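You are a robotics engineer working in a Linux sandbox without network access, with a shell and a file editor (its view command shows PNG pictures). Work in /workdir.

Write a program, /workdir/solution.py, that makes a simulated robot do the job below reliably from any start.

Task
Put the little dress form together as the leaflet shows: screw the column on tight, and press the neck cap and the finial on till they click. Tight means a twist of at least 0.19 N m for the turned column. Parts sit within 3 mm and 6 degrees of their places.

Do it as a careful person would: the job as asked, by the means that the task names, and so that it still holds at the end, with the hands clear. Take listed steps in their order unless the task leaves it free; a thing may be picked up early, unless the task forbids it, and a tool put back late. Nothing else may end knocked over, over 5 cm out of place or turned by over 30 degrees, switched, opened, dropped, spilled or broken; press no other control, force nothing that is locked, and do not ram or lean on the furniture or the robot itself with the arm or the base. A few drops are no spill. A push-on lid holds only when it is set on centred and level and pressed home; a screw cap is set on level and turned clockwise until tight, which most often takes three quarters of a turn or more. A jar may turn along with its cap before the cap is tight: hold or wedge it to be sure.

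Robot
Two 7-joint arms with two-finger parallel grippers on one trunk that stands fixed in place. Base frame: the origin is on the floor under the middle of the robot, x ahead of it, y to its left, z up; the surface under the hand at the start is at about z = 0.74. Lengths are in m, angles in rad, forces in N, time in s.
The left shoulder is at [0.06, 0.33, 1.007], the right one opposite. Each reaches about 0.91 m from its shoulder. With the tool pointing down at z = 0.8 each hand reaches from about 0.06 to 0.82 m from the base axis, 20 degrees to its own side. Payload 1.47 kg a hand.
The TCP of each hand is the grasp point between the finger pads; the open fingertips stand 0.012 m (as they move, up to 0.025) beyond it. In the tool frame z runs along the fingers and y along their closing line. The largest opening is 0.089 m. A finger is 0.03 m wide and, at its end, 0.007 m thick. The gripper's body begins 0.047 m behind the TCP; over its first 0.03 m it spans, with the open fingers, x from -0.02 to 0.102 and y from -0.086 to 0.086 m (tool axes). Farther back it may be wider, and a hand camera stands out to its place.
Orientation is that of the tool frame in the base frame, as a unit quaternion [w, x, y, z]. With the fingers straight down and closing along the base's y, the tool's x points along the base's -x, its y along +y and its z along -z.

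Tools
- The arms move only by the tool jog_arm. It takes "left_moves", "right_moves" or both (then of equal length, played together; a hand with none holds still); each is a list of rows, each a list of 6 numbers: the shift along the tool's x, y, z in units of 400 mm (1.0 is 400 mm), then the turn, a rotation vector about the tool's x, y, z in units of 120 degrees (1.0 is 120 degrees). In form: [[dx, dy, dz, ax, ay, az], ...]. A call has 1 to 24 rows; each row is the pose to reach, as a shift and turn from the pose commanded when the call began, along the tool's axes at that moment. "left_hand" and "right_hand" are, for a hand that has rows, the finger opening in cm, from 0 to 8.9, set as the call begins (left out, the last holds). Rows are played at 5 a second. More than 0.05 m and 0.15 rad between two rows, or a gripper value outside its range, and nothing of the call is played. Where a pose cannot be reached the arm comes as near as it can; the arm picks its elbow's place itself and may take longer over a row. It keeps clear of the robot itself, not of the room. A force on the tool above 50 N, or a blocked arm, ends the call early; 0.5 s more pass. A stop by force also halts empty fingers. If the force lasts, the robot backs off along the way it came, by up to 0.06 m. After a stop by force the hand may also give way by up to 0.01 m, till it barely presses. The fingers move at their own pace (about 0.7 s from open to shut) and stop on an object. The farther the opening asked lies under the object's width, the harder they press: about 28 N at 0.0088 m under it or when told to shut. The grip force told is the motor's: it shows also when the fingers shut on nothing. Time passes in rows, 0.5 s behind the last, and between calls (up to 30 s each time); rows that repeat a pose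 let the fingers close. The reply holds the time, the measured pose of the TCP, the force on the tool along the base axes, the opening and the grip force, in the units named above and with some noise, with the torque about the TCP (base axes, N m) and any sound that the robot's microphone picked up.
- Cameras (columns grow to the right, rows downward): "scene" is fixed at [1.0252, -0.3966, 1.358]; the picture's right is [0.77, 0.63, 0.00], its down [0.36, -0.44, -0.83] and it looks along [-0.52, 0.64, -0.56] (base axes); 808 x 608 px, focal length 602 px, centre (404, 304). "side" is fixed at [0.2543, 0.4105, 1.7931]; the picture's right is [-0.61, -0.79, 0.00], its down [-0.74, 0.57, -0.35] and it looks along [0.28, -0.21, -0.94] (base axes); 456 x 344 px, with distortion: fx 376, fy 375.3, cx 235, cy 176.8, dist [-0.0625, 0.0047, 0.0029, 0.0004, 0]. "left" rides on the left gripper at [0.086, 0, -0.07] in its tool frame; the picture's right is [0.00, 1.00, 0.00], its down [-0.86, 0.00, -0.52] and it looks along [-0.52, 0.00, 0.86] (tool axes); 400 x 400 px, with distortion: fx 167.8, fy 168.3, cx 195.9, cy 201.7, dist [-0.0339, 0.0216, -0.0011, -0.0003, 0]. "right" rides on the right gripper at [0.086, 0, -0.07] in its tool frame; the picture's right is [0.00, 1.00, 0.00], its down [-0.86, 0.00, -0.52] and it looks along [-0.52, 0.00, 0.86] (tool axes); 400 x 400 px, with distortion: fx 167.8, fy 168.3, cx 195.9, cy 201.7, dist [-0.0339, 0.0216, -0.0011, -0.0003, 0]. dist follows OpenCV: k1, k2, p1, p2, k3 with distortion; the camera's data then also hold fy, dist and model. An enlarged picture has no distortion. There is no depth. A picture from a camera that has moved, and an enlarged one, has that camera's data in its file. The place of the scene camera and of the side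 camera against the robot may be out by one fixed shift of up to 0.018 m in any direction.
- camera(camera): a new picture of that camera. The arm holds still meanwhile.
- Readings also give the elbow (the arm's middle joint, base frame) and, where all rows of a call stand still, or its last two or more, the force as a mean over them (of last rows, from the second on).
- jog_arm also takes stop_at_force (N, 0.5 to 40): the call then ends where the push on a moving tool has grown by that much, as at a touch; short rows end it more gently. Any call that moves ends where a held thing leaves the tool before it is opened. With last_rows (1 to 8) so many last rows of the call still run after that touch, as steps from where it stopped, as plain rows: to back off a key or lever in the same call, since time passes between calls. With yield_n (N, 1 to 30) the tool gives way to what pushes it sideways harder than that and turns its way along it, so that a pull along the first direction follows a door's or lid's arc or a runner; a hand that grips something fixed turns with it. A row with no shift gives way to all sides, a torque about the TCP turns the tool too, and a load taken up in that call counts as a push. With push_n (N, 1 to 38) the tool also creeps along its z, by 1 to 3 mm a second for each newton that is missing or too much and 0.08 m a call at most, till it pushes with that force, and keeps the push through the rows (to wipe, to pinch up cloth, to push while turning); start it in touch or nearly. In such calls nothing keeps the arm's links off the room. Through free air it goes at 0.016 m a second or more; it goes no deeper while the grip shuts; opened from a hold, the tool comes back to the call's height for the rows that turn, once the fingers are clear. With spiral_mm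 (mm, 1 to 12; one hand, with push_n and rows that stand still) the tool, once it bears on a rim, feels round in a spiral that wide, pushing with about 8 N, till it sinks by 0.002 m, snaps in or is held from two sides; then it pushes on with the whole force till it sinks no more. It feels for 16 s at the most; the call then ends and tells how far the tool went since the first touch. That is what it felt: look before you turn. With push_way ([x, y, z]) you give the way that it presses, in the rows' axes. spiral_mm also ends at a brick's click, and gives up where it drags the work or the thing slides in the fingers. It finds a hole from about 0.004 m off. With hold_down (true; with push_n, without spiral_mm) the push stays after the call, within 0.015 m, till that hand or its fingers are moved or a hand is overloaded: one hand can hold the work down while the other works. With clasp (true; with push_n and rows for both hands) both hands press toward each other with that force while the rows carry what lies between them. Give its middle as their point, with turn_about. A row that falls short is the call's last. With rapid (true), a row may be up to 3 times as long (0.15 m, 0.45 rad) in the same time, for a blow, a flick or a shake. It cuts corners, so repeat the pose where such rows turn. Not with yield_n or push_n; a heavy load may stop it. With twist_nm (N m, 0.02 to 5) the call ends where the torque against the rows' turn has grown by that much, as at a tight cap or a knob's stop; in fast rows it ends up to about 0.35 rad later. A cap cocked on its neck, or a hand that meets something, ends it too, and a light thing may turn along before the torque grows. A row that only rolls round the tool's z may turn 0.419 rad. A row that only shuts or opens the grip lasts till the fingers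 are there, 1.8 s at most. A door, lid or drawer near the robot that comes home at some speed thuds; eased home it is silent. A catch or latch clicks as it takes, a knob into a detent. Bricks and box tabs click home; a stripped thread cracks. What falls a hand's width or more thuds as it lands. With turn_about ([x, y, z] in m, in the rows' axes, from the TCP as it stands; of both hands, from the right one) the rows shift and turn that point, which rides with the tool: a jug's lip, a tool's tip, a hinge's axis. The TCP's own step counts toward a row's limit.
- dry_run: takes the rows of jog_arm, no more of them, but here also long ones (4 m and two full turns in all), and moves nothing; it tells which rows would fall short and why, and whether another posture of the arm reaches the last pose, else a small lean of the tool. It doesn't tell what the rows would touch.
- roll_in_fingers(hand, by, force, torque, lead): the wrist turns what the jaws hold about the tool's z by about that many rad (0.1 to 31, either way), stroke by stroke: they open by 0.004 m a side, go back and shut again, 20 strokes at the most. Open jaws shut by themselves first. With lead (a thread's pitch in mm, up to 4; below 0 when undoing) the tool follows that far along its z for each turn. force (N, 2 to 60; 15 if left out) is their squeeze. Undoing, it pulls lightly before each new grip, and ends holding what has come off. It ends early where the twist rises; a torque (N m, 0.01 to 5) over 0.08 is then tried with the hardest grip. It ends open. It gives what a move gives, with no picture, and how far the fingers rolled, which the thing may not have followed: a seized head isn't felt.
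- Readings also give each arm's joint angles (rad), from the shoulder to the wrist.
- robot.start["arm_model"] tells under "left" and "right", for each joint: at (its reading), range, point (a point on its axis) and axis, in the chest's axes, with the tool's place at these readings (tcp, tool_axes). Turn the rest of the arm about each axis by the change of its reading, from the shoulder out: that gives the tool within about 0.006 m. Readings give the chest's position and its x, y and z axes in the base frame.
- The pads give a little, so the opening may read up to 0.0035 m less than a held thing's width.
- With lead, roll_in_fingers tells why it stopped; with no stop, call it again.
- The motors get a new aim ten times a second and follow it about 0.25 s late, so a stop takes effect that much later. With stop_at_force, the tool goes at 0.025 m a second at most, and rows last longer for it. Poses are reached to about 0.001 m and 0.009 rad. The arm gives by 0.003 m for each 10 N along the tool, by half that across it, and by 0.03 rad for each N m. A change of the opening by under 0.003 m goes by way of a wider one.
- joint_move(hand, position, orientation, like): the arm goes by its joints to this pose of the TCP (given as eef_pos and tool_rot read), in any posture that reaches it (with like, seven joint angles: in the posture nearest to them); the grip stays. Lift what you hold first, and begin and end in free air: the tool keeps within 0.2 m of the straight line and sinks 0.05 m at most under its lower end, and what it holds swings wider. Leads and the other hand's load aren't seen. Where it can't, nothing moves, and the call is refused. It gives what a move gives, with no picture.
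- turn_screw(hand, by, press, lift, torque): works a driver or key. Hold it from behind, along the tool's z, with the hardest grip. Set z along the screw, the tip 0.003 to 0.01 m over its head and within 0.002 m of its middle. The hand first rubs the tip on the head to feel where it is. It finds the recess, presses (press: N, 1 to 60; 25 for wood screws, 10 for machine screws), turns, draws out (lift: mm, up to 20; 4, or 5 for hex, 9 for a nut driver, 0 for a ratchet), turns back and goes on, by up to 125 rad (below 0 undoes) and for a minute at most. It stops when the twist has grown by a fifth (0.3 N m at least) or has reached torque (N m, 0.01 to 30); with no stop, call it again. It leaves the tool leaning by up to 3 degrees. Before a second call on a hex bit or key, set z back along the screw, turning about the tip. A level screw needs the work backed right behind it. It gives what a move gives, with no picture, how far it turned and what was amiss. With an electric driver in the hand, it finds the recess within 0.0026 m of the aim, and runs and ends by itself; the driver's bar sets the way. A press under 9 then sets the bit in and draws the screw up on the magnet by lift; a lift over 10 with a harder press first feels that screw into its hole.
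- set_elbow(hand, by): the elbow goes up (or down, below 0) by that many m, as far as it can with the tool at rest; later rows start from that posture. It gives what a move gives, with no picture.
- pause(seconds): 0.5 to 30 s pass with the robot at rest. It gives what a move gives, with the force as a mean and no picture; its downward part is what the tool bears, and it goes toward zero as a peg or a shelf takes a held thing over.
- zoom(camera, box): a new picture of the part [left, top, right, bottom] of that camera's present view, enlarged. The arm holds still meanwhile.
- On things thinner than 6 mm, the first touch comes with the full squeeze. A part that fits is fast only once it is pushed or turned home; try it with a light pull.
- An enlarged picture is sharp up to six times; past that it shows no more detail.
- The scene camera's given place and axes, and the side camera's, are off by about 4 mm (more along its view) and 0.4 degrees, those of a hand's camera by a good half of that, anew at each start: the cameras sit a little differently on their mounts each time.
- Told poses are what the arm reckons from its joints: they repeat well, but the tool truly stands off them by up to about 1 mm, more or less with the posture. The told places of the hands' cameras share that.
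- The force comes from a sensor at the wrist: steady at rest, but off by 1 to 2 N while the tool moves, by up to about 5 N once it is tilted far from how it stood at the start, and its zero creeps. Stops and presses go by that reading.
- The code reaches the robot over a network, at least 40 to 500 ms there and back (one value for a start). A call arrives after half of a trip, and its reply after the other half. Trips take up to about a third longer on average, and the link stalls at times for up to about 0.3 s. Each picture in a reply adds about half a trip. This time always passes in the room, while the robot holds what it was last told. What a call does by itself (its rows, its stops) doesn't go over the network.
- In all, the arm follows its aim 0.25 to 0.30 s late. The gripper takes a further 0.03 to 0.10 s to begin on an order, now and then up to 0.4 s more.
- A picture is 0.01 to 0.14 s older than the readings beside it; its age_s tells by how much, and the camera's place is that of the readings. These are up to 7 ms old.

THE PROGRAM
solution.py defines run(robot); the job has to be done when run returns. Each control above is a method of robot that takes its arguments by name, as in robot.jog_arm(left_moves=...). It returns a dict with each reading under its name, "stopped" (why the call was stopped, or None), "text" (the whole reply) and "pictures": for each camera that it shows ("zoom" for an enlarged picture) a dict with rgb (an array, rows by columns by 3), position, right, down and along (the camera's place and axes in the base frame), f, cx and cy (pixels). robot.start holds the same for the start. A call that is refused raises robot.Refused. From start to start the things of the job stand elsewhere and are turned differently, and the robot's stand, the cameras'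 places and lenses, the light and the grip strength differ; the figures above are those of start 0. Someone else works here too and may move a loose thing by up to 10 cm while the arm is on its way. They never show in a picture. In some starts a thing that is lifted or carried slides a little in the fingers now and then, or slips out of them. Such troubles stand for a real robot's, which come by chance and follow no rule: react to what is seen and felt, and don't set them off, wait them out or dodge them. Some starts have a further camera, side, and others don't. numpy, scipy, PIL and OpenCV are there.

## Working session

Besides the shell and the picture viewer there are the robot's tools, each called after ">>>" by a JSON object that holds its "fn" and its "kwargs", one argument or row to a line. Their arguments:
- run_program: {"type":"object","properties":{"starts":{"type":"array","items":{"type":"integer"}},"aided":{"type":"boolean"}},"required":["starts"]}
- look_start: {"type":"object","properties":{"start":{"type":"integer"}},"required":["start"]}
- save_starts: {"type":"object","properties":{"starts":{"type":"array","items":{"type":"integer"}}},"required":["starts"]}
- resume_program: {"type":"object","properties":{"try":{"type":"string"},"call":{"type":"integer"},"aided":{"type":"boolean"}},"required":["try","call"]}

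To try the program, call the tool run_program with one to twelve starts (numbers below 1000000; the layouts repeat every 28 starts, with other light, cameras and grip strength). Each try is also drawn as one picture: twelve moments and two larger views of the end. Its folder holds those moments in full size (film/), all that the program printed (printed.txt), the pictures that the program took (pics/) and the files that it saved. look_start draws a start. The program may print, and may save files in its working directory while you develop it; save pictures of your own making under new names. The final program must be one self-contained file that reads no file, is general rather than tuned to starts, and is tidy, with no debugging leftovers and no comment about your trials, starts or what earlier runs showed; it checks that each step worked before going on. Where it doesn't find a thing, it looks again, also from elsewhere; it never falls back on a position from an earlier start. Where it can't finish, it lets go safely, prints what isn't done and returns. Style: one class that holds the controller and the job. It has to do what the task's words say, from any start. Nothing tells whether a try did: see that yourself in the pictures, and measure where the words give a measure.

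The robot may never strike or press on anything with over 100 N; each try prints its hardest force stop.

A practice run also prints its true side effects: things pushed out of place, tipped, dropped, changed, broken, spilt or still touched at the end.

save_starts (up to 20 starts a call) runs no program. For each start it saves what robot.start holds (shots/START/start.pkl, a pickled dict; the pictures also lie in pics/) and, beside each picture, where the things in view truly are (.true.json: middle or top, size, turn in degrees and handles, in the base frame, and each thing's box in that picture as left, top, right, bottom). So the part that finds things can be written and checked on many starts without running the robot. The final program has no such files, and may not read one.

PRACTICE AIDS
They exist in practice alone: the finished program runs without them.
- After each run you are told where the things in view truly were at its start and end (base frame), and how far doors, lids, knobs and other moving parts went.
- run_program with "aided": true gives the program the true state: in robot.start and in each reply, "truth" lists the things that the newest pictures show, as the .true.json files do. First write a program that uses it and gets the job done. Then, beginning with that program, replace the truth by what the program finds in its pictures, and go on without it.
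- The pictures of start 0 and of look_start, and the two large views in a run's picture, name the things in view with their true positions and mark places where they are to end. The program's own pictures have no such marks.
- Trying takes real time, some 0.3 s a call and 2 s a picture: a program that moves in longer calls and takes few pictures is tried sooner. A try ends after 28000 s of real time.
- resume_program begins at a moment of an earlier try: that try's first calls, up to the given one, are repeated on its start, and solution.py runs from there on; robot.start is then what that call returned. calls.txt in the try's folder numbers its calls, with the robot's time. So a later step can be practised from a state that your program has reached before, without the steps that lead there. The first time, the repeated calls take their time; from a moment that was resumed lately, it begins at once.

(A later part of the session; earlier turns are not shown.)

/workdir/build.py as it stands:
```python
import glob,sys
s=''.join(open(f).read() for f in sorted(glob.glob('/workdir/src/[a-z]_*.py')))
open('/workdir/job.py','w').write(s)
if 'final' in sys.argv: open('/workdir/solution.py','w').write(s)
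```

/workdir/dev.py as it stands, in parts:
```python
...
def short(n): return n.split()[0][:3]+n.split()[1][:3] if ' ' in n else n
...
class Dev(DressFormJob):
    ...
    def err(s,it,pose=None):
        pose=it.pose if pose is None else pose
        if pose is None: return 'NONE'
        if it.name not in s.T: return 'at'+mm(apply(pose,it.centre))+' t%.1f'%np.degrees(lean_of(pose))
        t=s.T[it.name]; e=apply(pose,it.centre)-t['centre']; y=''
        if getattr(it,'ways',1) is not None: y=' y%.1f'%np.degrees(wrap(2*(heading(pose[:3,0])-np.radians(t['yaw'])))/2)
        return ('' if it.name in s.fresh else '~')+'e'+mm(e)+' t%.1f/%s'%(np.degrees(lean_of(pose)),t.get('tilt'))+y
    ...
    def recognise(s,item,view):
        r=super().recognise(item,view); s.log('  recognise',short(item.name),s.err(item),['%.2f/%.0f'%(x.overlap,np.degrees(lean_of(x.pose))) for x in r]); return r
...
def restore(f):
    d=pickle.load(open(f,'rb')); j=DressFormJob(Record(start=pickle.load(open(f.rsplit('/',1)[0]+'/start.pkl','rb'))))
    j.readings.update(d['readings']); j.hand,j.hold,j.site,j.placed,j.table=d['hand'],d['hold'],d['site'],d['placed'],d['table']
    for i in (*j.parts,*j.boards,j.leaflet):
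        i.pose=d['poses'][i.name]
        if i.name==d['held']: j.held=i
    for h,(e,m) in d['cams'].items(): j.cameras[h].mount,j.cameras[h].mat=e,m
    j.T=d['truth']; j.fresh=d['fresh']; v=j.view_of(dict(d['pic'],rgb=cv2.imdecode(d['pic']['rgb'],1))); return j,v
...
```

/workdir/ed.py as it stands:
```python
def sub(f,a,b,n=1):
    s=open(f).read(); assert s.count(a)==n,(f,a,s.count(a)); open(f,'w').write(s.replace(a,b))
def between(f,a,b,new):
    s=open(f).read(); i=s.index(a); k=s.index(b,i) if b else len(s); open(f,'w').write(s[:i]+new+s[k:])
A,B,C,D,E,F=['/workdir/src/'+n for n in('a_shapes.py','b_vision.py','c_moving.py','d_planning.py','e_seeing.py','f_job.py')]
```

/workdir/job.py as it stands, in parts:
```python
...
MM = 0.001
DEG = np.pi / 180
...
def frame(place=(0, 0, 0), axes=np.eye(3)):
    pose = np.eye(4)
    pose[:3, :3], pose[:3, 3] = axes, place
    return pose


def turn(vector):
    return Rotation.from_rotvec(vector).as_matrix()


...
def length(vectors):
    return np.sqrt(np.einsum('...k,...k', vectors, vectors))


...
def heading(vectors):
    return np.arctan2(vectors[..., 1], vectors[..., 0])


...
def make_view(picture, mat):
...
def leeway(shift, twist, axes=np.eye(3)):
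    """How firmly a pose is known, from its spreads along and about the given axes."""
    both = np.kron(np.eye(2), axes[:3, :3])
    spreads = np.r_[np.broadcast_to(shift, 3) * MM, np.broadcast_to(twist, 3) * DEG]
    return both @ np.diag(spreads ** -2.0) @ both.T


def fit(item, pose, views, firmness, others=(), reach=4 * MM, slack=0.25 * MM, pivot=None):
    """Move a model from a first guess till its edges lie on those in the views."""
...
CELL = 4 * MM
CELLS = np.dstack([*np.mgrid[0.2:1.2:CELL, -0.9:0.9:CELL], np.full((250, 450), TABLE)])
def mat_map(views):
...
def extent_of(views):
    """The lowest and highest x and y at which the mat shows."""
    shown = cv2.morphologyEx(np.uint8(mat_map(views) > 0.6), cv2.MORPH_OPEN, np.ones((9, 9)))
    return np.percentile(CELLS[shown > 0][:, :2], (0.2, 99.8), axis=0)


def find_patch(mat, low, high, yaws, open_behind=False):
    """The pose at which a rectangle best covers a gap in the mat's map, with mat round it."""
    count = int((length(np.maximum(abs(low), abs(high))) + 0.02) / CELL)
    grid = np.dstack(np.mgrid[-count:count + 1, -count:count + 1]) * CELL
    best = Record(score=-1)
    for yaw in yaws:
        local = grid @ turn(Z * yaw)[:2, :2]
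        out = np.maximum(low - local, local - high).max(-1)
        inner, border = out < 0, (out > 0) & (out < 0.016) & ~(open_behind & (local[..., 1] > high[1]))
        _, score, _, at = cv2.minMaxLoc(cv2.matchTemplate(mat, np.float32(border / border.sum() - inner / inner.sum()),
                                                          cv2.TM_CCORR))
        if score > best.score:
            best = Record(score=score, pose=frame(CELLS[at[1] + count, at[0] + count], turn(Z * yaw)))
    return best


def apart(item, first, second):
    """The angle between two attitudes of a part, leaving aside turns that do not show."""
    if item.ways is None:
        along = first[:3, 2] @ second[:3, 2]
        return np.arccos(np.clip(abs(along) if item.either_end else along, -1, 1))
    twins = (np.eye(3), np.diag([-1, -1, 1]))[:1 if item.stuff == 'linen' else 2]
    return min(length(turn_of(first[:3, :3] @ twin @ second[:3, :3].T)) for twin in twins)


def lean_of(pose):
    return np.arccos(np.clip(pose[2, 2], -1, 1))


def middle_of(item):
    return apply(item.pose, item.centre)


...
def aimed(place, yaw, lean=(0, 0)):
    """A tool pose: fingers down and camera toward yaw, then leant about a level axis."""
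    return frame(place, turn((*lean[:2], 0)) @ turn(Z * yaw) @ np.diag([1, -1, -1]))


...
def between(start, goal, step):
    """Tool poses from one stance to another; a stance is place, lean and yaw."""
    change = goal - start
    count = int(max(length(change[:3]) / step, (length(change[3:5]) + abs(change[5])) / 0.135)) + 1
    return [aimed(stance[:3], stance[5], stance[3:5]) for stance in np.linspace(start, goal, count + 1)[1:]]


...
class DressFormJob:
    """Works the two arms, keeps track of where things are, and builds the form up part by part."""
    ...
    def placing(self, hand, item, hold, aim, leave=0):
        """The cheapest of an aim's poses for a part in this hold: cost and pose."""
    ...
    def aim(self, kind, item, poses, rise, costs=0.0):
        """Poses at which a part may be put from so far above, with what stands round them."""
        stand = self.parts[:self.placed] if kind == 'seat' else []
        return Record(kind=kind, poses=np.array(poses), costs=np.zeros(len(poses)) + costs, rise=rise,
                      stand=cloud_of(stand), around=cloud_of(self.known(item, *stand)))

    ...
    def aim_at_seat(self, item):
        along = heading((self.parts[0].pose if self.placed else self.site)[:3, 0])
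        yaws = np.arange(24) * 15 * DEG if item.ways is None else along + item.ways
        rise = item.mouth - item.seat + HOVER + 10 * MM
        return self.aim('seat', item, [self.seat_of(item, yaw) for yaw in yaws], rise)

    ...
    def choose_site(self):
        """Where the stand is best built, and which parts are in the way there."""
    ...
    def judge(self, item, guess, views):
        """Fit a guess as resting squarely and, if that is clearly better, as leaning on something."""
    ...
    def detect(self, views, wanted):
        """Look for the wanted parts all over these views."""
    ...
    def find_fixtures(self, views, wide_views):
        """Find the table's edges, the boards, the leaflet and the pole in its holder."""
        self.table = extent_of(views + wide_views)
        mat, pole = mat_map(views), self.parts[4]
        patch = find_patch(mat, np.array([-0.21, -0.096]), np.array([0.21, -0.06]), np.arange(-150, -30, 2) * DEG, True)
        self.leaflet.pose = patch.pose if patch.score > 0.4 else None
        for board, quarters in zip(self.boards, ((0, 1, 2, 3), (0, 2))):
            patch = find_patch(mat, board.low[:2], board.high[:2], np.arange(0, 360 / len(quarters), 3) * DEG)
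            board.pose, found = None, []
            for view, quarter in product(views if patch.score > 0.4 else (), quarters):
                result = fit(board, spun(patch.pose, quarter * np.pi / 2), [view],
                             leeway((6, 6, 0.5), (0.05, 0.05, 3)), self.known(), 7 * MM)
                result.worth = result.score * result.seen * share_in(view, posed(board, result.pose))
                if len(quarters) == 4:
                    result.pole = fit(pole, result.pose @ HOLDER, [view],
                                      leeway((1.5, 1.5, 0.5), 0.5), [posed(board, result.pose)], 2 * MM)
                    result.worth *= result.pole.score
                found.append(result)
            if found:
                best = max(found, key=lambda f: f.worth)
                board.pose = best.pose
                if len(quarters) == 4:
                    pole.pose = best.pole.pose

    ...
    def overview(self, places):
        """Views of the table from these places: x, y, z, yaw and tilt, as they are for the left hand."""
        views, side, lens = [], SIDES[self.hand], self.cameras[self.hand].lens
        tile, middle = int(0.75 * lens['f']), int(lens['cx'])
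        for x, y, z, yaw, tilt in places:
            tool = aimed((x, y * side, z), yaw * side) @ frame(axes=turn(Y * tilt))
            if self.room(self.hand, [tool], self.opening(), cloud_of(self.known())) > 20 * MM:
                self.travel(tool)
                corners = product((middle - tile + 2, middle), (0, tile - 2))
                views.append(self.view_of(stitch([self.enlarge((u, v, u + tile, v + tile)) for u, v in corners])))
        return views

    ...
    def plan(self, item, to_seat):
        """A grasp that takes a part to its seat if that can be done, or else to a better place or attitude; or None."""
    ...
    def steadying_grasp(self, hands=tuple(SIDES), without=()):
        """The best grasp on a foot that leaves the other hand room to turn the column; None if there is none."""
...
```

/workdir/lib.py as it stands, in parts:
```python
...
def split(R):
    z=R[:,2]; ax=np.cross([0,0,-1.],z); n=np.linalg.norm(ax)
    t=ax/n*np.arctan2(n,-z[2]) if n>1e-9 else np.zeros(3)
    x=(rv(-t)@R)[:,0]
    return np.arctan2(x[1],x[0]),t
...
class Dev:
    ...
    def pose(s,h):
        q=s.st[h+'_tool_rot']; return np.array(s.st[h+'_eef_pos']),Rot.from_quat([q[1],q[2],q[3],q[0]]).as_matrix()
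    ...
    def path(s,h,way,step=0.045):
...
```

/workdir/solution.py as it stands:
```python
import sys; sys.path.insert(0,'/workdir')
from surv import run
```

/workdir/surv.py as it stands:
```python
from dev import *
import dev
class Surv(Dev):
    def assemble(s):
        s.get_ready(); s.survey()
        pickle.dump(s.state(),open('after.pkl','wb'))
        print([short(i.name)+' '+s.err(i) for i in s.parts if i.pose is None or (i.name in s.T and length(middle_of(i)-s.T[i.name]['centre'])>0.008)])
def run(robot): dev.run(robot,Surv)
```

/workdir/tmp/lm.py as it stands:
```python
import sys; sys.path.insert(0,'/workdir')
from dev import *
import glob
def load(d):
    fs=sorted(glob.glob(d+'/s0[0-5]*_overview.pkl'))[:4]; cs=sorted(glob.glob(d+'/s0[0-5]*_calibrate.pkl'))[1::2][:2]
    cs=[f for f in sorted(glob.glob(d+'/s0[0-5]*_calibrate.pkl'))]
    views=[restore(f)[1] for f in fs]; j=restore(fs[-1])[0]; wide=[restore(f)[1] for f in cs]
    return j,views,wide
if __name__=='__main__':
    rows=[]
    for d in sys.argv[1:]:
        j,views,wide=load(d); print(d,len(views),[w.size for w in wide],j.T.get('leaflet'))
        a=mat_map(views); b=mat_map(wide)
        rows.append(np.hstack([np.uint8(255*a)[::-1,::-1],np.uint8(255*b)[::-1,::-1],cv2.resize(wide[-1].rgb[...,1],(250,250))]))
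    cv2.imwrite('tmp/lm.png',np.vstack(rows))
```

View /workdir/tmp/lm.png

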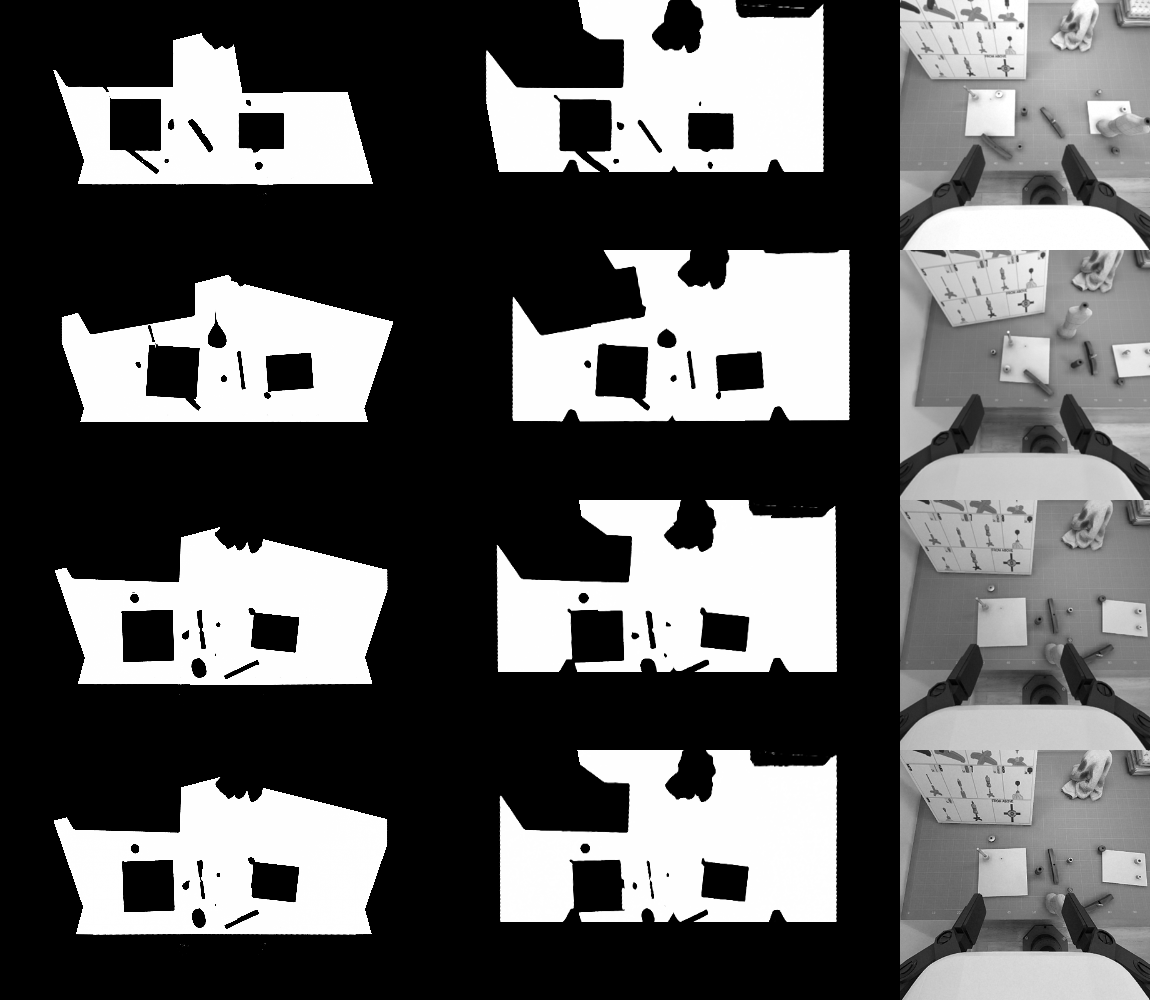

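```bash
cd /workdir && cat > tmp/e48.py <<'EOF'
import sys; sys.path.insert(0,'/workdir')
from ed import *
between(B,"def find_patch(","def apart(",'''def find_patch(mat, low, high, yaws, open_behind=False):
    """The pose at which a rectangle best covers a gap in the mat's map, with mat round it."""
    count = int((length(np.maximum(np.abs(low), np.abs(high))) + 0.02) / CELL)
    grid, mat = np.dstack(np.mgrid[-count:count + 1, -count:count + 1]) * CELL, np.pad(mat, count)
    best = Record(score=-1)
    for yaw in yaws:
        local = grid @ turn(Z * yaw)[:2, :2]
        out = np.maximum(low - local, local - high).max(-1)
        inner, border = out < 0, (out > 0) & (out < 0.016) & ~(open_behind & (local[..., 1] > high[1]))
        pattern = np.float32(border / border.sum() - inner / inner.sum())
        _, score, _, at = cv2.minMaxLoc(cv2.matchTemplate(mat, pattern, cv2.TM_CCORR))
        if score > best.score:
            best = Record(score=score, pose=frame(CELLS[at[::-1]], turn(Z * yaw)))
    return best


''')
sub(E,'''        mat, pole = mat_map(views), self.parts[4]
        patch = find_patch(mat, np.array([-0.21, -0.096]), np.array([0.21, -0.06]), np.arange(-150, -30, 2) * DEG, True)
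''','''        mat, pole = mat_map(views + wide_views), self.parts[4]
        patch = find_patch(mat, self.leaflet.low[:2], (0.21, -0.03), np.arange(-150, -30, 2) * DEG, open_behind=True)
''')
sub(E,'''            tool = aimed((x, y * side, z), yaw * side) @ frame(axes=turn(Y * tilt))
''','''            ahead = np.clip(self.table[0, 0] - 0.44, 0, 0.07)
            tool = aimed((x + ahead, y * side, z), yaw * side) @ frame(axes=turn(Y * tilt))
''')
EOF
python tmp/e48.py && python build.py; export OMP_NUM_THREADS=1 OPENBLAS_NUM_THREADS=1
cat > tmp/redo.py <<'EOF'
import sys; sys.path.insert(0,'/workdir'); sys.path.insert(0,'/workdir/tmp')
from lm import *
import job as J
fp=J.find_patch; sc=[]
def spy(*a,**k): r=fp(*a,**k); sc.append(round(r.score,2)); return r
J.find_patch=spy
for d in sys.argv[1:]:
    try: j,views,wide=load(d)
    except Exception as e: print(d,e); continue
    T={}
    for f in sorted(glob.glob(d+'/s0[0-5]*.pkl')):
        if 'overview' in f or 'calib' in f: T.update(pickle.load(open(f,'rb'))['truth'])
    j.T=T; j.fresh=set(T); sc.clear()
    for i in (*j.parts,*j.boards,j.leaflet): i.pose=None
    j.find_fixtures(views,wide); j.detect(views,[i for i in j.parts if i.stuff!='steel'])
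    print(d[5:],'edge%.2f'%j.table[0,0],len(views),sc,'leaf',j.leaflet.pose[:2,3].round(3),round(np.degrees(heading(j.leaflet.pose[:3,0]))),j.err(j.leaflet) if 'leaflet' in T else '',
      [short(i.name)+' '+j.err(i) for i in (*j.parts,*j.boards) if i.pose is None or (i.name in T and length((middle_of(i)-T[i.name]['centre'])[:2])>0.008)],flush=True)
EOF
(python tmp/redo.py runs/028_start* runs/026_start* runs/025_start* > tmp/r1.txt 2>&1 & python tmp/redo.py runs/024_start* runs/023_start{0,2} runs/021_start{11,3} runs/016_start30 > tmp/r2.txt 2>&1; wait; cat tmp/r1.txt tmp/r2.txt)
```

```text
028_start14 edge0.46 3 [0.88, 0.93, 0.91] leaf [0.944 0.416] -90  []
028_start17 edge0.41 4 [0.85, 0.92, 0.93] leaf [0.896 0.344] -86 e[-1.0 28.0 -0.5] t0.0/0 y0.0 []
028_start18 edge0.51 4 [0.86, 0.9, 0.91] leaf [0.992 0.34 ] -80  []
028_start19 edge0.46 4 [0.88, 0.96, 0.91] leaf [0.972 0.388] -92  []
028_start46 edge0.51 4 [0.87, 0.88, 0.92] leaf [0.996 0.344] -80  []
028_start47 edge0.46 4 [0.89, 0.95, 0.91] leaf [0.968 0.392] -92  []
026_start0 edge0.36 3 [0.87, 0.92, 0.83] leaf [0.824 0.344] -76 e[-2.0 6.0 -0.5] t0.0/0 y2.0 []
026_start38 edge0.41 3 [0.88, 0.92, 0.94] leaf [0.924 0.204] -100 e[3.0 11.0 -0.5] t0.0/0 y2.0 []
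026_start5 edge0.41 4 [0.86, 0.98, 0.94] leaf [0.912 0.348] -96 e[-0.0 3.0 -0.5] t0.0/0 y0.0 []
026_start9 edge0.36 3 [0.84, 0.95, 0.9] leaf [0.868 0.24 ] -86 e[0.0 -2.0 -0.5] t0.0/0 y1.0 []
025_start13 edge0.41 3 [0.86, 0.99, 0.88] leaf [0.928 0.404] -108  []
025_start38 edge0.41 3 [0.88, 0.92, 0.95] leaf [0.924 0.204] -100 e[3.0 11.0 -0.5] t0.0/0 y2.0 []
025_start5 edge0.41 4 [0.86, 0.98, 0.94] leaf [0.912 0.348] -96 e[-0.0 3.0 -0.5] t0.0/0 y0.0 []
025_start6 edge0.41 3 [0.89, 0.98, 0.89] leaf [0.876 0.196] -80 e[0.0 0.0 -0.5] t0.0/0 y0.0 []
025_start7 edge0.41 4 [0.85, 0.93, 0.94] leaf [0.924 0.372] -98  []
025_start9 edge0.36 3 [0.84, 0.95, 0.9] leaf [0.868 0.24 ] -88 e[0.0 -2.0 -0.5] t0.0/0 y-1.0 []
024_start1 edge0.36 4 [0.86, 0.95, 0.95] leaf [0.872 0.368] -104 e[1.0 -3.0 -0.5] t0.0/0 y0.0 []
024_start10 edge0.41 3 [0.85, 0.93, 0.93] leaf [0.92  0.188] -102 e[-1.0 -5.0 -0.5] t0.0/0 y0.0 []
024_start12 edge0.46 4 [0.89, 0.99, 0.75] leaf [0.948 0.304] -82  []
024_start34 edge0.41 3 [0.88, 0.98, 0.89] leaf [0.876 0.2  ] -78 e[0.0 4.0 -0.5] t0.0/0 y2.0 []
024_start4 edge0.41 3 [0.88, 0.87, 0.97] leaf [0.904 0.356] -74 e[-0.0 -2.0 -0.5] t0.0/0 y0.0 []
024_start8 edge0.46 3 [0.88, 0.9, 0.96] leaf [0.944 0.232] -82  []
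023_start0 edge0.36 3 [0.86, 0.92, 0.84] leaf [0.824 0.344] -76 e[-2.0 6.0 -0.5] t0.0/0 y2.0 []
023_start2 edge0.41 3 [0.87, 0.82, 0.92] leaf [0.92  0.228] -80 e[4.0 -2.0 -0.5] t0.0/0 y1.0 []
021_start11 edge0.36 4 [0.88, 0.91, 0.93] leaf [0.88  0.312] -84 e[4.0 -2.0 -0.5] t0.0/0 y0.0 ['brasle e[7.6 2.5 -8.0] t0.0/0']
021_start3 edge0.41 4 [0.9, 0.98, 0.92] leaf [0.892 0.28 ] -92 e[3.0 5.0 -0.5] t0.0/0 y0.0 []
016_start30 edge0.41 4 [0.91, 0.9, 0.94] leaf [0.92  0.236] -80 e[4.0 7.0 -0.5] t0.0/0 y1.0 []
```

```bash
cd /workdir && export OMP_NUM_THREADS=1 OPENBLAS_NUM_THREADS=1
cat > tmp/lf.py <<'EOF'
import sys; sys.path.insert(0,'/workdir'); sys.path.insert(0,'/workdir/tmp')
from lm import *
for d in sys.argv[1:]:
    j,views,wide=load(d); T={}
    for f in sorted(glob.glob(d+'/s0[0-5]*.pkl')):
        if 'overview' in f or 'calib' in f: T.update(pickle.load(open(f,'rb'))['truth'])
    t0=DressFormJob(Record(start=pickle.load(open(d+'/start.pkl','rb')))).table
    if 'leaflet' not in T: print(d[5:],len(views),t0.round(2).ravel(),extent_of(wide[:1]).round(2).ravel(),extent_of(wide+views).round(2).ravel()); continue
    j.T=T; j.fresh=set(T); mat=mat_map(views+wide); out=[]
    for deep in (-0.03,-0.06,-0.075):
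        p=find_patch(mat,j.leaflet.low[:2],(0.21,deep),np.arange(-150,-30,2)*DEG,True); out.append('%.2f '%p.score+j.err(j.leaflet,p.pose).replace('t0.0/0',''))
        if deep==-0.06:
            r=fit(j.leaflet,p.pose,wide,leeway((10,10,0.5),(0.05,0.05,2)),reach=20*MM); out.append('fit %.2f '%r.score+j.err(j.leaflet,r.pose).replace('t0.0/0',''))
    print(d[5:],len(views),out,flush=True)
EOF
(python tmp/lf.py runs/028_start* runs/026_start* runs/025_start{13,6,7} > tmp/r1.txt 2>&1 & python tmp/lf.py runs/024_start* runs/023_start2 runs/021_start{11,3} runs/016_start30 > tmp/r2.txt 2>&1; wait; cat tmp/r1.txt tmp/r2.txt)
```

```text
028_start14 3 [ 0.46 -0.59  0.74  0.74] [ 0.51 -0.59  1.2   0.37] [ 0.46 -0.59  1.2   0.75]
028_start17 4 ['0.85 e[-1.0 28.0 -0.5]  y0.0', '0.89 e[-1.0 20.0 -0.5]  y0.0', 'fit 0.59 e[2.3 1.9 0.2]  y0.3', '0.89 e[-1.0 24.0 -0.5]  y0.0']
028_start18 4 [ 0.51 -0.69  0.77  0.64] [ 0.52 -0.7   1.2   0.31] [ 0.51 -0.7   1.2   0.64]
028_start19 4 [ 0.46 -0.64  0.73  0.69] [ 0.51 -0.64  1.2   0.36] [ 0.46 -0.64  1.2   0.7 ]
028_start46 4 [ 0.51 -0.69  0.78  0.63] [ 0.52 -0.7   1.2   0.31] [ 0.51 -0.7   1.2   0.65]
028_start47 4 [ 0.46 -0.65  0.73  0.69] [ 0.51 -0.64  1.2   0.37] [ 0.46 -0.64  1.2   0.7 ]
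026_start0 3 ['0.87 e[-2.0 6.0 -0.5]  y2.0', '0.90 e[-2.0 10.0 -0.5]  y0.0', 'fit 0.52 e[-3.8 0.5 -1.4]  y0.1', '0.90 e[-2.0 10.0 -0.5]  y0.0']
026_start38 3 ['0.88 e[3.0 11.0 -0.5]  y2.0', '0.90 e[3.0 7.0 -0.5]  y0.0', 'fit 0.61 e[2.0 -2.0 1.3]  y0.6', '0.89 e[3.0 7.0 -0.5]  y0.0']
026_start5 4 ['0.86 e[-0.0 3.0 -0.5]  y0.0', '0.91 e[-0.0 3.0 -0.5]  y0.0', 'fit 0.58 e[-0.1 5.1 -0.1] t0.1/0 y0.6', '0.93 e[-0.0 3.0 -0.5]  y0.0']
026_start9 3 ['0.84 e[0.0 -2.0 -0.5]  y1.0', '0.87 e[0.0 10.0 -0.5]  y-1.0', 'fit 0.58 e[1.0 5.1 0.3]  y-0.2', '0.88 e[0.0 10.0 -0.5]  y-1.0']
025_start13 3 [ 0.41 -0.59  0.84  0.74] [ 0.52 -0.6   1.2   0.37] [ 0.41 -0.6   1.2   0.75]
025_start6 3 ['0.89 e[0.0 0.0 -0.5]  y0.0', '0.91 e[0.0 4.0 -0.5]  y0.0', 'fit 0.70 e[1.6 0.3 -0.4]  y0.0', '0.90 e[0.0 4.0 -0.5]  y0.0']
025_start7 4 [ 0.41 -0.64  0.76  0.69] [ 0.51 -0.65  1.2   0.37] [ 0.41 -0.65  1.2   0.71]
024_start1 4 ['0.86 e[1.0 -3.0 -0.5]  y0.0', '0.89 e[5.0 5.0 -0.5]  y0.0', 'fit 0.52 e[4.4 -0.3 0.9]  y0.0', '0.91 e[5.0 5.0 -0.5]  y0.0']
024_start10 3 ['0.85 e[-1.0 -5.0 -0.5]  y0.0', '0.88 e[3.0 7.0 -0.5]  y0.0', 'fit 0.56 e[0.4 -0.5 1.3]  y0.3', '0.91 e[3.0 7.0 -0.5]  y0.0']
024_start12 4 [ 0.46 -0.69  0.76  0.64] [ 0.51 -0.7   1.2   0.31] [ 0.46 -0.7   1.2   0.65]
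024_start34 3 ['0.88 e[0.0 4.0 -0.5]  y2.0', '0.89 e[4.0 0.0 -0.5]  y0.0', 'fit 0.59 e[0.3 1.4 1.2]  y0.2', '0.89 e[4.0 4.0 -0.5]  y0.0']
024_start4 3 ['0.88 e[-0.0 -2.0 -0.5]  y0.0', '0.91 e[-0.0 2.0 -0.5]  y0.0', 'fit 0.63 e[1.0 3.6 0.4]  y-0.3', '0.92 e[-0.0 2.0 -0.5]  y0.0']
024_start8 3 [ 0.46 -0.76  0.75  0.59] [ 0.51 -0.74  1.2   0.3 ] [ 0.46 -0.74  1.2   0.6 ]
023_start2 3 ['0.87 e[4.0 -2.0 -0.5]  y1.0', '0.91 e[4.0 -2.0 -0.5]  y1.0', 'fit 0.62 e[4.3 -0.6 1.4]  y0.3', '0.92 e[4.0 -2.0 -0.5]  y1.0']
021_start11 4 ['0.88 e[4.0 -2.0 -0.5]  y0.0', '0.92 e[4.0 -2.0 -0.5]  y0.0', 'fit 0.64 e[4.0 3.3 -0.4]  y-0.0', '0.95 e[4.0 2.0 -0.5]  y0.0']
021_start3 4 ['0.90 e[3.0 5.0 -0.5]  y0.0', '0.94 e[3.0 5.0 -0.5]  y0.0', 'fit 0.55 e[-0.9 0.6 0.6]  y-0.2', '0.94 e[3.0 5.0 -0.5]  y0.0']
016_start30 4 ['0.91 e[4.0 7.0 -0.5]  y1.0', '0.92 e[4.0 7.0 -0.5]  y1.0', 'fit 0.60 e[5.1 0.4 2.1]  y0.5', '0.92 e[8.0 3.0 -0.5]  y1.0']
```

```bash
cd /workdir && cat > tmp/e49.py <<'EOF'
import sys; sys.path.insert(0,'/workdir')
from ed import *
between(E,"        patch = find_patch(mat, self.leaflet.low","        for board, quarters in zip",'''        patch = find_patch(mat, self.leaflet.low[:2], (0.21, -0.06), np.arange(-150, -30, 2) * DEG, open_behind=True)
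        if patch.score > 0.6:
            firmness = leeway((10, 10, 0.3), (0.05, 0.05, 2))
            self.leaflet.pose = fit(self.leaflet, patch.pose, wide_views, firmness, reach=20 * MM).pose
''')
EOF
python tmp/e49.py && python build.py; export OMP_NUM_THREADS=1 OPENBLAS_NUM_THREADS=1
cat > tmp/plan1.py <<'EOF'
"""dry plan of the whole job from a survey's snapshots"""
import sys; sys.path.insert(0,'/workdir'); sys.path.insert(0,'/workdir/tmp')
from lm import *
def desc(j,g):
    if g is None: return 'NONE'
    return f"{g.hand[0]} {g.aim.kind if g.aim else ''} c{g.cost:.1f} t{np.degrees(np.arccos(min(1,-g.tool[2,2]))):.0f}"
def surveyed(d):
    j,views,wide=load(d); j.resting=lambda h:True
    for i in (*j.parts,*j.boards,j.leaflet): i.pose=None
    j.find_fixtures(views,wide); j.detect(views,[i for i in j.parts if i.stuff!='steel']); return j
if __name__=='__main__':
  for d in sys.argv[1:]:
    j=surveyed(d); way=j.choose_site(); out=[]
    print(d,'edge%.2f'%j.table[0,0],'site',j.site[:2,3].round(3),round(np.degrees(heading(j.site[:3,0]))),[p.name for p in way])
    def step(p,seat):
        g=j.plan(p,seat); out.append(short(p.name)+' '+desc(j,g))
        if g: p.pose=j.placing(g.hand,p,g.hold,g.aim)[1]; j.hand=g.hand
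        return g
    for p in way: step(p,False)
    for p in j.parts:
        for _ in range(3):
            g=step(p,True)
            if not g or g.aim.kind=='seat': break
        if not g: p.pose=j.aim_at_seat(p).poses[0]
        j.placed+=1
        if j.placed==4: out.append('HOLD '+desc(j,j.steadying_grasp()))
    print('   ',' | '.join(out),flush=True)
EOF
(python tmp/plan1.py runs/028_start{19,47} > tmp/r1.txt 2>&1 & python tmp/plan1.py runs/028_start{18,14,17} > tmp/r2.txt 2>&1; wait; cat tmp/r1.txt tmp/r2.txt)
```

```text
runs/028_start19 edge0.46 site [ 0.584 -0.068] 75 []
    stufoo l seat c1.1 t0 | crofoo l seat c1.6 t0 | braros l seat c4.4 t15 | turcol l seat c0.5 t0 | HOLD l  c4.2 t60 | stepol l seat c0.5 t0 | brasle l seat c0.9 t7 | lintor r seat c1.3 t0 | neccap r seat c2.0 t15 | brafin r seat c1.3 t0
runs/028_start47 edge0.46 site [ 0.584 -0.068] 75 []
    stufoo l seat c1.1 t0 | crofoo l seat c1.6 t0 | braros l seat c4.5 t15 | turcol l seat c0.5 t0 | HOLD l  c4.2 t60 | stepol l seat c0.5 t0 | brasle l seat c0.9 t7 | lintor r seat c1.3 t0 | neccap r seat c1.8 t15 | brafin r seat c1.4 t8
runs/028_start18 edge0.51 site [ 0.608 -0.004] 45 []
    stufoo r seat c1.8 t0 | crofoo l seat c1.6 t10 | braros l seat c2.9 t0 | turcol l seat c0.9 t7 | HOLD l  c4.2 t60 | stepol l seat c0.9 t7 | brasle l seat c0.7 t0 | lintor l seat c3.6 t38 | neccap r seat c1.6 t7 | brafin r seat c1.3 t8
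runs/028_start14 edge0.46 site [0.56  0.028] 45 []
    stufoo l seat c1.2 t0 | crofoo l seat c1.1 t5 | braros l seat c3.9 t7 | turcol l seat c0.5 t0 | HOLD l  c4.2 t60 | stepol l seat c0.7 t7 | brasle l seat c0.7 t0 | lintor r seat c1.5 t7 | neccap r seat c1.2 t0 | brafin r seat c1.7 t15
runs/028_start17 edge0.41 site [ 0.547 -0.018] 153 []
    stufoo l seat c1.0 t0 | crofoo l seat c1.4 t0 | braros l seat c2.9 t0 | turcol r seat c1.0 t7 | HOLD r  c4.2 t60 | stepol l seat c0.7 t0 | brasle l seat c0.8 t0 | lintor l seat c2.6 t30 | neccap r seat c1.3 t0 | brafin r seat c1.3 t8
```

```bash
cd /workdir && printf "import sys; sys.path.insert(0,'/workdir')\nfrom dev import run\n" > solution.py
```

```text
(no output)
```

>>> {"fn": "run_program", "kwargs": {
  "starts": [17,14,18,19],
  "aided": true
}}

```text
start 17: the program ran to its end; ended at 734 s after 464 calls; force stops 0; side effects: none; picture: runs/029_start17/film.png
truly, at the start (base frame, m): studded foot middle [0.549, -0.019, 0.761], turned 153.0 degrees; cross foot middle [0.524, 0.347, 0.756], turned 61.0 degrees; brass rosette middle [0.577, 0.196, 0.752], turned -51.0 degrees; steel pole middle [0.652, 0.275, 0.794], turned -87.0 degrees; brass sleeve middle [0.733, 0.217, 0.751], turned -168.0 degrees; linen torso middle [0.803, 0.004, 0.815], turned 135.0 degrees; turned column middle [0.705, -0.077, 0.766], turned 18.0 degrees; neck cap middle [0.494, -0.334, 0.75], turned -105.0 degrees; brass finial middle [0.766, -0.211, 0.755], turned 2.0 degrees; stand parts board middle [0.593, 0.206, 0.755], turned -87.0 degrees; torso board middle [0.625, -0.235, 0.75], turned -91.0 degrees
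truly, at the end (base frame, m): studded foot middle [0.551, -0.021, 0.761], turned 151.0 degrees; cross foot middle [0.551, -0.021, 0.751], turned 63.0 degrees; brass rosette middle [0.551, -0.022, 0.767], turned -66.0 degrees; steel pole middle [0.551, -0.021, 0.846], turned -114.0 degrees; brass sleeve middle [0.551, -0.022, 0.835], turned 166.0 degrees; linen torso middle [0.551, -0.021, 0.921], turned 151.0 degrees; turned column middle [0.551, -0.021, 0.798], turned 7.0 degrees; neck cap middle [0.55, -0.021, 0.997], turned -82.0 degrees; brass finial middle [0.55, -0.021, 1.014], turned 29.0 degrees
placed 9 setbacks ['the neck cap is not where it was seen']

start 14: the program ran to its end; ended at 671 s after 426 calls; force stops 0; side effects: none; picture: runs/029_start14/film.png
truly, at the start (base frame, m): studded foot middle [0.652, 0.096, 0.761], turned -145.0 degrees; cross foot middle [0.553, 0.323, 0.756], turned 52.0 degrees; brass rosette middle [0.773, 0.319, 0.752], turned 23.0 degrees; steel pole middle [0.759, 0.417, 0.794], turned -91.0 degrees; brass sleeve middle [0.554, 0.23, 0.751], turned -37.0 degrees; linen torso middle [0.624, -0.116, 0.823], turned -132.0 degrees; turned column middle [0.692, 0.213, 0.766], turned -44.0 degrees; neck cap middle [0.537, -0.142, 0.75], turned 137.0 degrees; brass finial middle [0.779, -0.104, 0.755], turned 14.0 degrees; torso board middle [0.673, -0.147, 0.75], turned -90.0 degrees
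truly, at the end (base frame, m): studded foot middle [0.56, 0.028, 0.761], turned -138.0 degrees; cross foot middle [0.56, 0.028, 0.751], turned -46.0 degrees; brass rosette middle [0.561, 0.028, 0.767], turned 28.0 degrees; steel pole middle [0.561, 0.028, 0.846], turned -129.0 degrees; brass sleeve middle [0.561, 0.028, 0.835], turned -53.0 degrees; linen torso middle [0.561, 0.029, 0.921], turned -138.0 degrees; turned column middle [0.56, 0.028, 0.798], turned -81.0 degrees; neck cap middle [0.562, 0.028, 0.996], turned 142.0 degrees; brass finial middle [0.562, 0.028, 1.014], turned 22.0 degrees
placed 9 setbacks []

start 18: the program ran to its end; ended at 729 s after 422 calls; force stops 0; side effects: none; picture: runs/029_start18/film.png
truly, at the start (base frame, m): studded foot middle [0.714, -0.067, 0.761], turned -173.0 degrees; cross foot middle [0.608, 0.155, 0.757], turned -130.0 degrees; brass rosette middle [0.661, 0.285, 0.752], turned 25.0 degrees; steel pole middle [0.775, 0.27, 0.794], turned -94.0 degrees; brass sleeve middle [0.734, 0.342, 0.751], turned -40.0 degrees; linen torso middle [0.834, 0.029, 0.815], turned 80.0 degrees; turned column middle [0.682, 0.003, 0.766], turned 134.0 degrees; neck cap middle [0.612, -0.173, 0.75], turned 84.0 degrees; brass finial middle [0.73, -0.203, 0.763], turned -96.0 degrees; stand parts board middle [0.709, 0.208, 0.755], turned -94.0 degrees; torso board middle [0.707, -0.26, 0.75], turned -86.0 degrees
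truly, at the end (base frame, m): studded foot middle [0.608, -0.005, 0.761], turned -137.0 degrees; cross foot middle [0.608, -0.005, 0.751], turned 135.0 degrees; brass rosette middle [0.608, -0.005, 0.767], turned -19.0 degrees; steel pole middle [0.608, -0.006, 0.846], turned -120.0 degrees; brass sleeve middle [0.608, -0.006, 0.835], turned -68.0 degrees; linen torso middle [0.608, -0.006, 0.921], turned 42.0 degrees; turned column middle [0.608, -0.005, 0.798], turned 122.0 degrees; neck cap middle [0.607, -0.006, 0.996], turned 113.0 degrees; brass finial middle [0.607, -0.006, 1.014], turned -77.0 degrees
placed 9 setbacks []

start 19: the program ran to its end; ended at 850 s after 431 calls; force stops 0; side effects: none; picture: runs/029_start19/film.png
truly, at the start (base frame, m): studded foot middle [0.519, -0.069, 0.761], turned 115.0 degrees; cross foot middle [0.677, 0.093, 0.751], turned 8.0 degrees; brass rosette middle [0.8, 0.356, 0.744], turned -129.0 degrees; steel pole middle [0.712, 0.371, 0.794], turned -88.0 degrees; brass sleeve middle [0.696, 0.024, 0.751], turned -15.0 degrees; linen torso middle [0.524, 0.101, 0.815], turned 14.0 degrees; turned column middle [0.652, 0.156, 0.766], turned 65.0 degrees; neck cap middle [0.746, -0.113, 0.75], turned -30.0 degrees; brass finial middle [0.576, 0.035, 0.755], turned -166.0 degrees; stand parts board middle [0.652, 0.303, 0.755], turned -88.0 degrees; torso board middle [0.668, -0.202, 0.75], turned -96.0 degrees
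truly, at the end (base frame, m): studded foot middle [0.587, -0.069, 0.761], turned 72.0 degrees; cross foot middle [0.587, -0.069, 0.751], turned 165.0 degrees; brass rosette middle [0.587, -0.068, 0.767], turned 173.0 degrees; steel pole middle [0.587, -0.069, 0.846], turned -123.0 degrees; brass sleeve middle [0.587, -0.068, 0.835], turned -25.0 degrees; linen torso middle [0.588, -0.069, 0.921], turned 71.0 degrees; turned column middle [0.587, -0.069, 0.798], turned 30.0 degrees; neck cap middle [0.588, -0.068, 0.996], turned -43.0 degrees; brass finial middle [0.588, -0.068, 1.014], turned -91.0 degrees
placed 9 setbacks []
```

```bash
cd /workdir && grep -nE "SETBACK|neccap|brafin" runs/029_start17/log.txt | cut -c1-170; ls runs/027_start17/pics/*zoom.png | tail -22 | xargs -n1 basename | tr '\n' ' '; cat > tmp/last.py <<'EOF'
import sys,glob,cv2,numpy as np
d,a,b=sys.argv[1],int(sys.argv[2]),int(sys.argv[3]); fs=[f for f in sorted(glob.glob(d+'/pics/*_zoom.png'),key=lambda f:int(f.split('/')[-1].split('_')[0])) if a<=int(f.split('/')[-1].split('_')[0])<=b]
S=int(sys.argv[4]) if len(sys.argv)>4 else 256; n=1536//S
ims=[cv2.putText(cv2.resize(cv2.imread(f),(S,S),interpolation=cv2.INTER_AREA),f.split('/')[-1].split('_')[0],(3,16),0,0.6,(0,0,255),2) for f in fs]
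ims+=[np.zeros_like(ims[0])]*(-len(ims)%n)
cv2.imwrite('/workdir/tmp/last.png',np.vstack([np.hstack(ims[i:i+n]) for i in range(0,len(ims),n)]))
EOF
python tmp/last.py runs/027_start17 440 600
```

```text
17:46 t55    neccap e[-1.9 0.9 0.3] t0.0/0
18:46 t55    brafin e[-2.0 -0.3 0.2] t0.0/0
149:343 t569 plan neccap right seat c1.4 tilt0 roll3 tip [0.0 0.0 6.6] cpu0
150:349 t580   recognise neccap e[-0.3 -0.2 0.3] t0.0/0 ['0.96/0', '0.96/0']
151:349 t580 plan neccap right seat c1.1 tilt0 roll5 tip [0.0 0.0 6.6] cpu0
153:352 t584 SETBACK the neck cap is not where it was seen ['carry', 'approach', 'confirm', 'give_up_place']
161:390 t622 plan neccap right seat c1.4 tilt0 roll3 tip [0.0 0.0 6.6] cpu0
164:400 t640   recognise neccap e[-0.2 -0.0 0.2] t0.0/0 ['0.96/0', '0.96/0']
165:400 t640 plan neccap right seat c1.1 tilt0 roll-6 tip [0.0 0.0 6.6] cpu0
174:428 t682 plan brafin right seat c1.3 tilt8 roll-6 tip [-1.0 0.0 12.6] cpu0
175:432 t688   recognise brafin e[-0.4 0.2 0.1] t0.0/0 ['0.96/0', '0.96/0']
176:432 t688 plan brafin right seat c1.4 tilt8 roll-7 tip [-1.0 0.0 12.6] cpu0
179:448 t710   guide neccap True d [3.2 -2.9 -0.0] e[0.3 -0.4 0.5] t0.0/0 sc0.89
182:453 t716   guide neccap True d [-0.1 0.1 0.5] e[0.1 -0.3 1.0] t0.0/0 sc0.71
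414_zoom.png 452_zoom.png 459_zoom.png 462_zoom.png 470_zoom.png 473_zoom.png 477_zoom.png 490_zoom.png 493_zoom.png 510_zoom.png 517_zoom.png 520_zoom.png 523_zoom.png 540_zoom.png 544_zoom.png 552_zoom.png 556_zoom.png 568_zoom.png 571_zoom.png 577_zoom.png 580_zoom.png 584_zoom.png 
```

View /workdir/tmp/last.png

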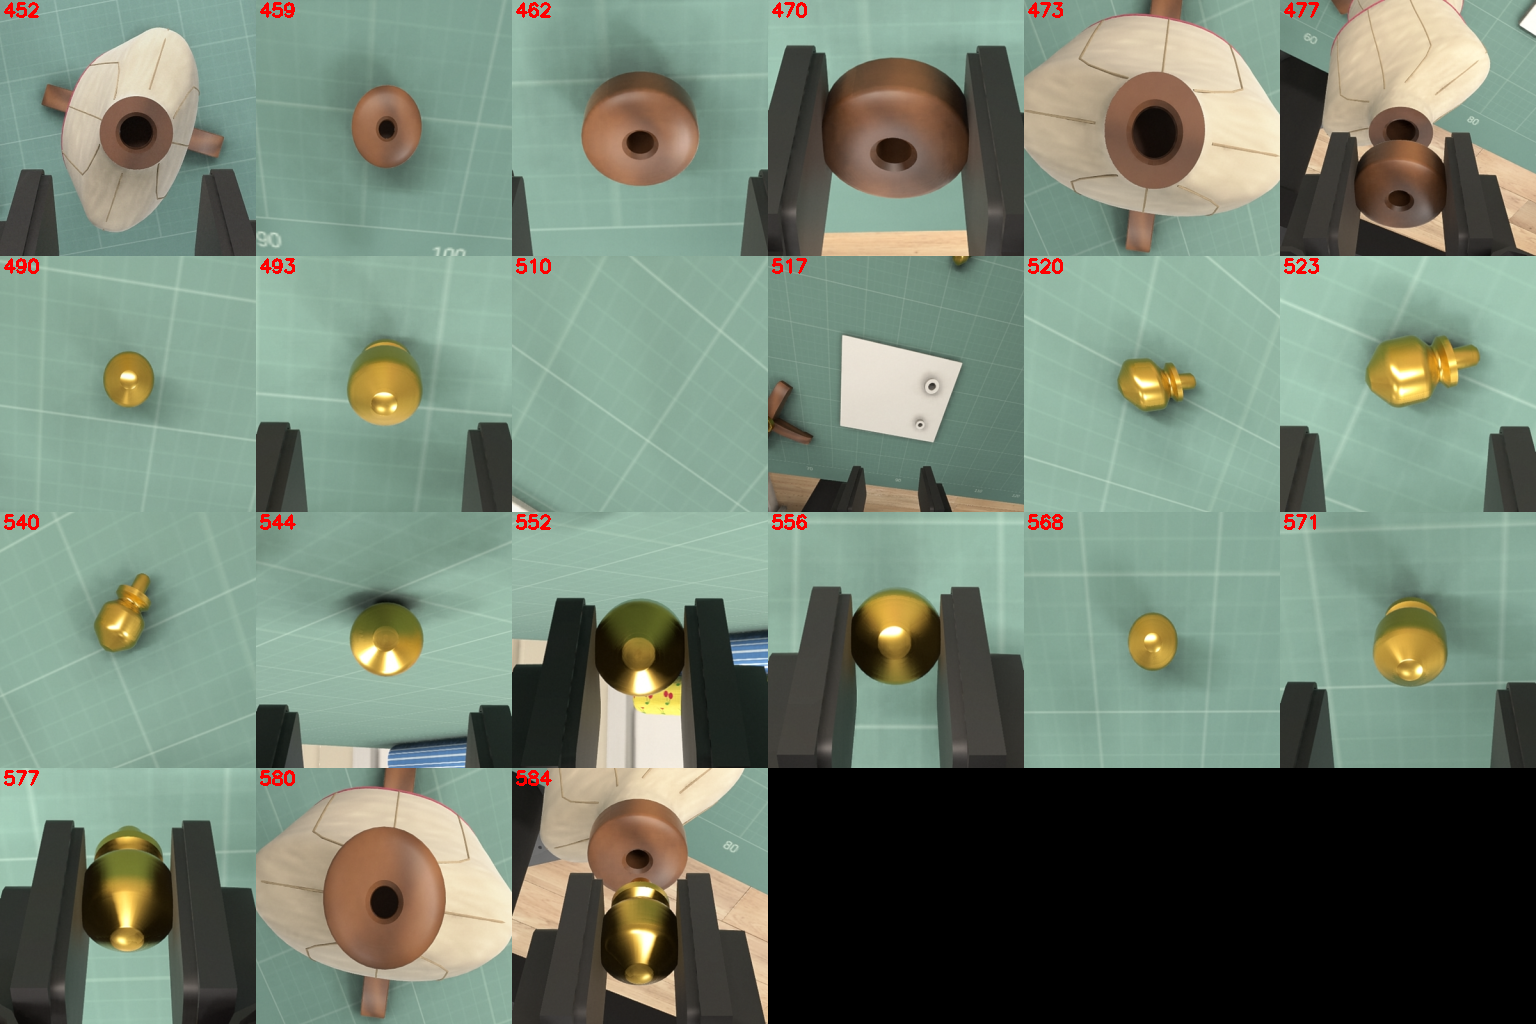

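```bash
cd /workdir && export OMP_NUM_THREADS=1; cat > tmp/frompics.py <<'EOF'
import sys; sys.path.insert(0,'/workdir')
from dev import *
def pic(d,n):
    p=json.load(open(f'{d}/pics/{n:03d}_zoom.json')); p['rgb']=cv2.imread(f'{d}/pics/{n:03d}_zoom.png')[...,::-1].copy(); return p
EOF
cat > tmp/f17.py <<'EOF'
import sys; sys.path.insert(0,'/workdir/tmp')
from frompics import *
import glob
j,v=restore(sorted(glob.glob('runs/029_start17/s43*_approach.pkl'))[0]); it=j.parts[8]; j.T={}
V={n:make_view(pic('runs/027_start17',n),j.cameras['right'].mat) for n in (517,520,523,540,544)}
for n in (520,523,540): print(n,V[n].eye,V[n].axes.T.round(2).tolist())
j.detect([V[517]],[it]); print('far',j.err(it),np.degrees(heading(it.pose[:3,2])))
g=j.plan(it,True); print(g.hand,g.aim.kind,g.cost,g.tool[:3,:3].T.round(2))
gs=j.recognise(it,V[520]); print('near',j.err(it),np.degrees(heading(it.pose[:3,2])),[(round(x.overlap,2),round(np.degrees(lean_of(x.pose))),round(np.degrees(heading(x.pose[:3,2])))) for x in gs])
for x in gs:
    r=j.judge(it,x,[V[520]]); r2=j.judge(it,x,[V[520],V[523]]); print('  ',round(r.worth,2),round(r2.worth,2),j.err(it,r2.pose),np.degrees(heading(r2.pose[:3,2])))
g=j.plan(it,True); print(g.hand,g.aim.kind,g.cost,g.tool[:3,:3].T.round(2))
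EOF
python tmp/f17.py
```

```text
520 [ 0.7971 -0.2846  0.8901] [[0.42, -0.82, 0.38], [-0.84, -0.2, 0.5], [-0.33, -0.53, -0.78]]
523 [ 0.8389 -0.2565  0.9079] [[0.41, -0.91, 0.05], [-0.88, -0.38, 0.27], [-0.23, -0.15, -0.96]]
540 [ 0.7985 -0.279   0.9021] [[-0.4, -0.91, -0.09], [-0.88, 0.36, 0.3], [-0.24, 0.2, -0.95]]
far at[800.0 -274.3 748.7] t90.0 -108.52020726091254
right seat 5.80310489614494 [[ 0.16  0.47  0.87]
 [ 0.95 -0.32  0.  ]
 [ 0.28  0.82 -0.5 ]]
near at[797.0 -281.0 755.3] t3.0 118.9111570655937 [(np.float32(0.74), 0, 101), (np.float32(0.75), 105, 124)]
   0.68 0.44 at[797.3 -279.6 755.4] t8.8 -123.42436871068693
   0.6 0.47 at[799.5 -284.1 750.5] t105.0 126.24432821007721
right seat 1.579297929802817 [[ 0.84  0.48  0.26]
 [ 0.48 -0.87  0.05]
 [ 0.25  0.08 -0.96]]
```

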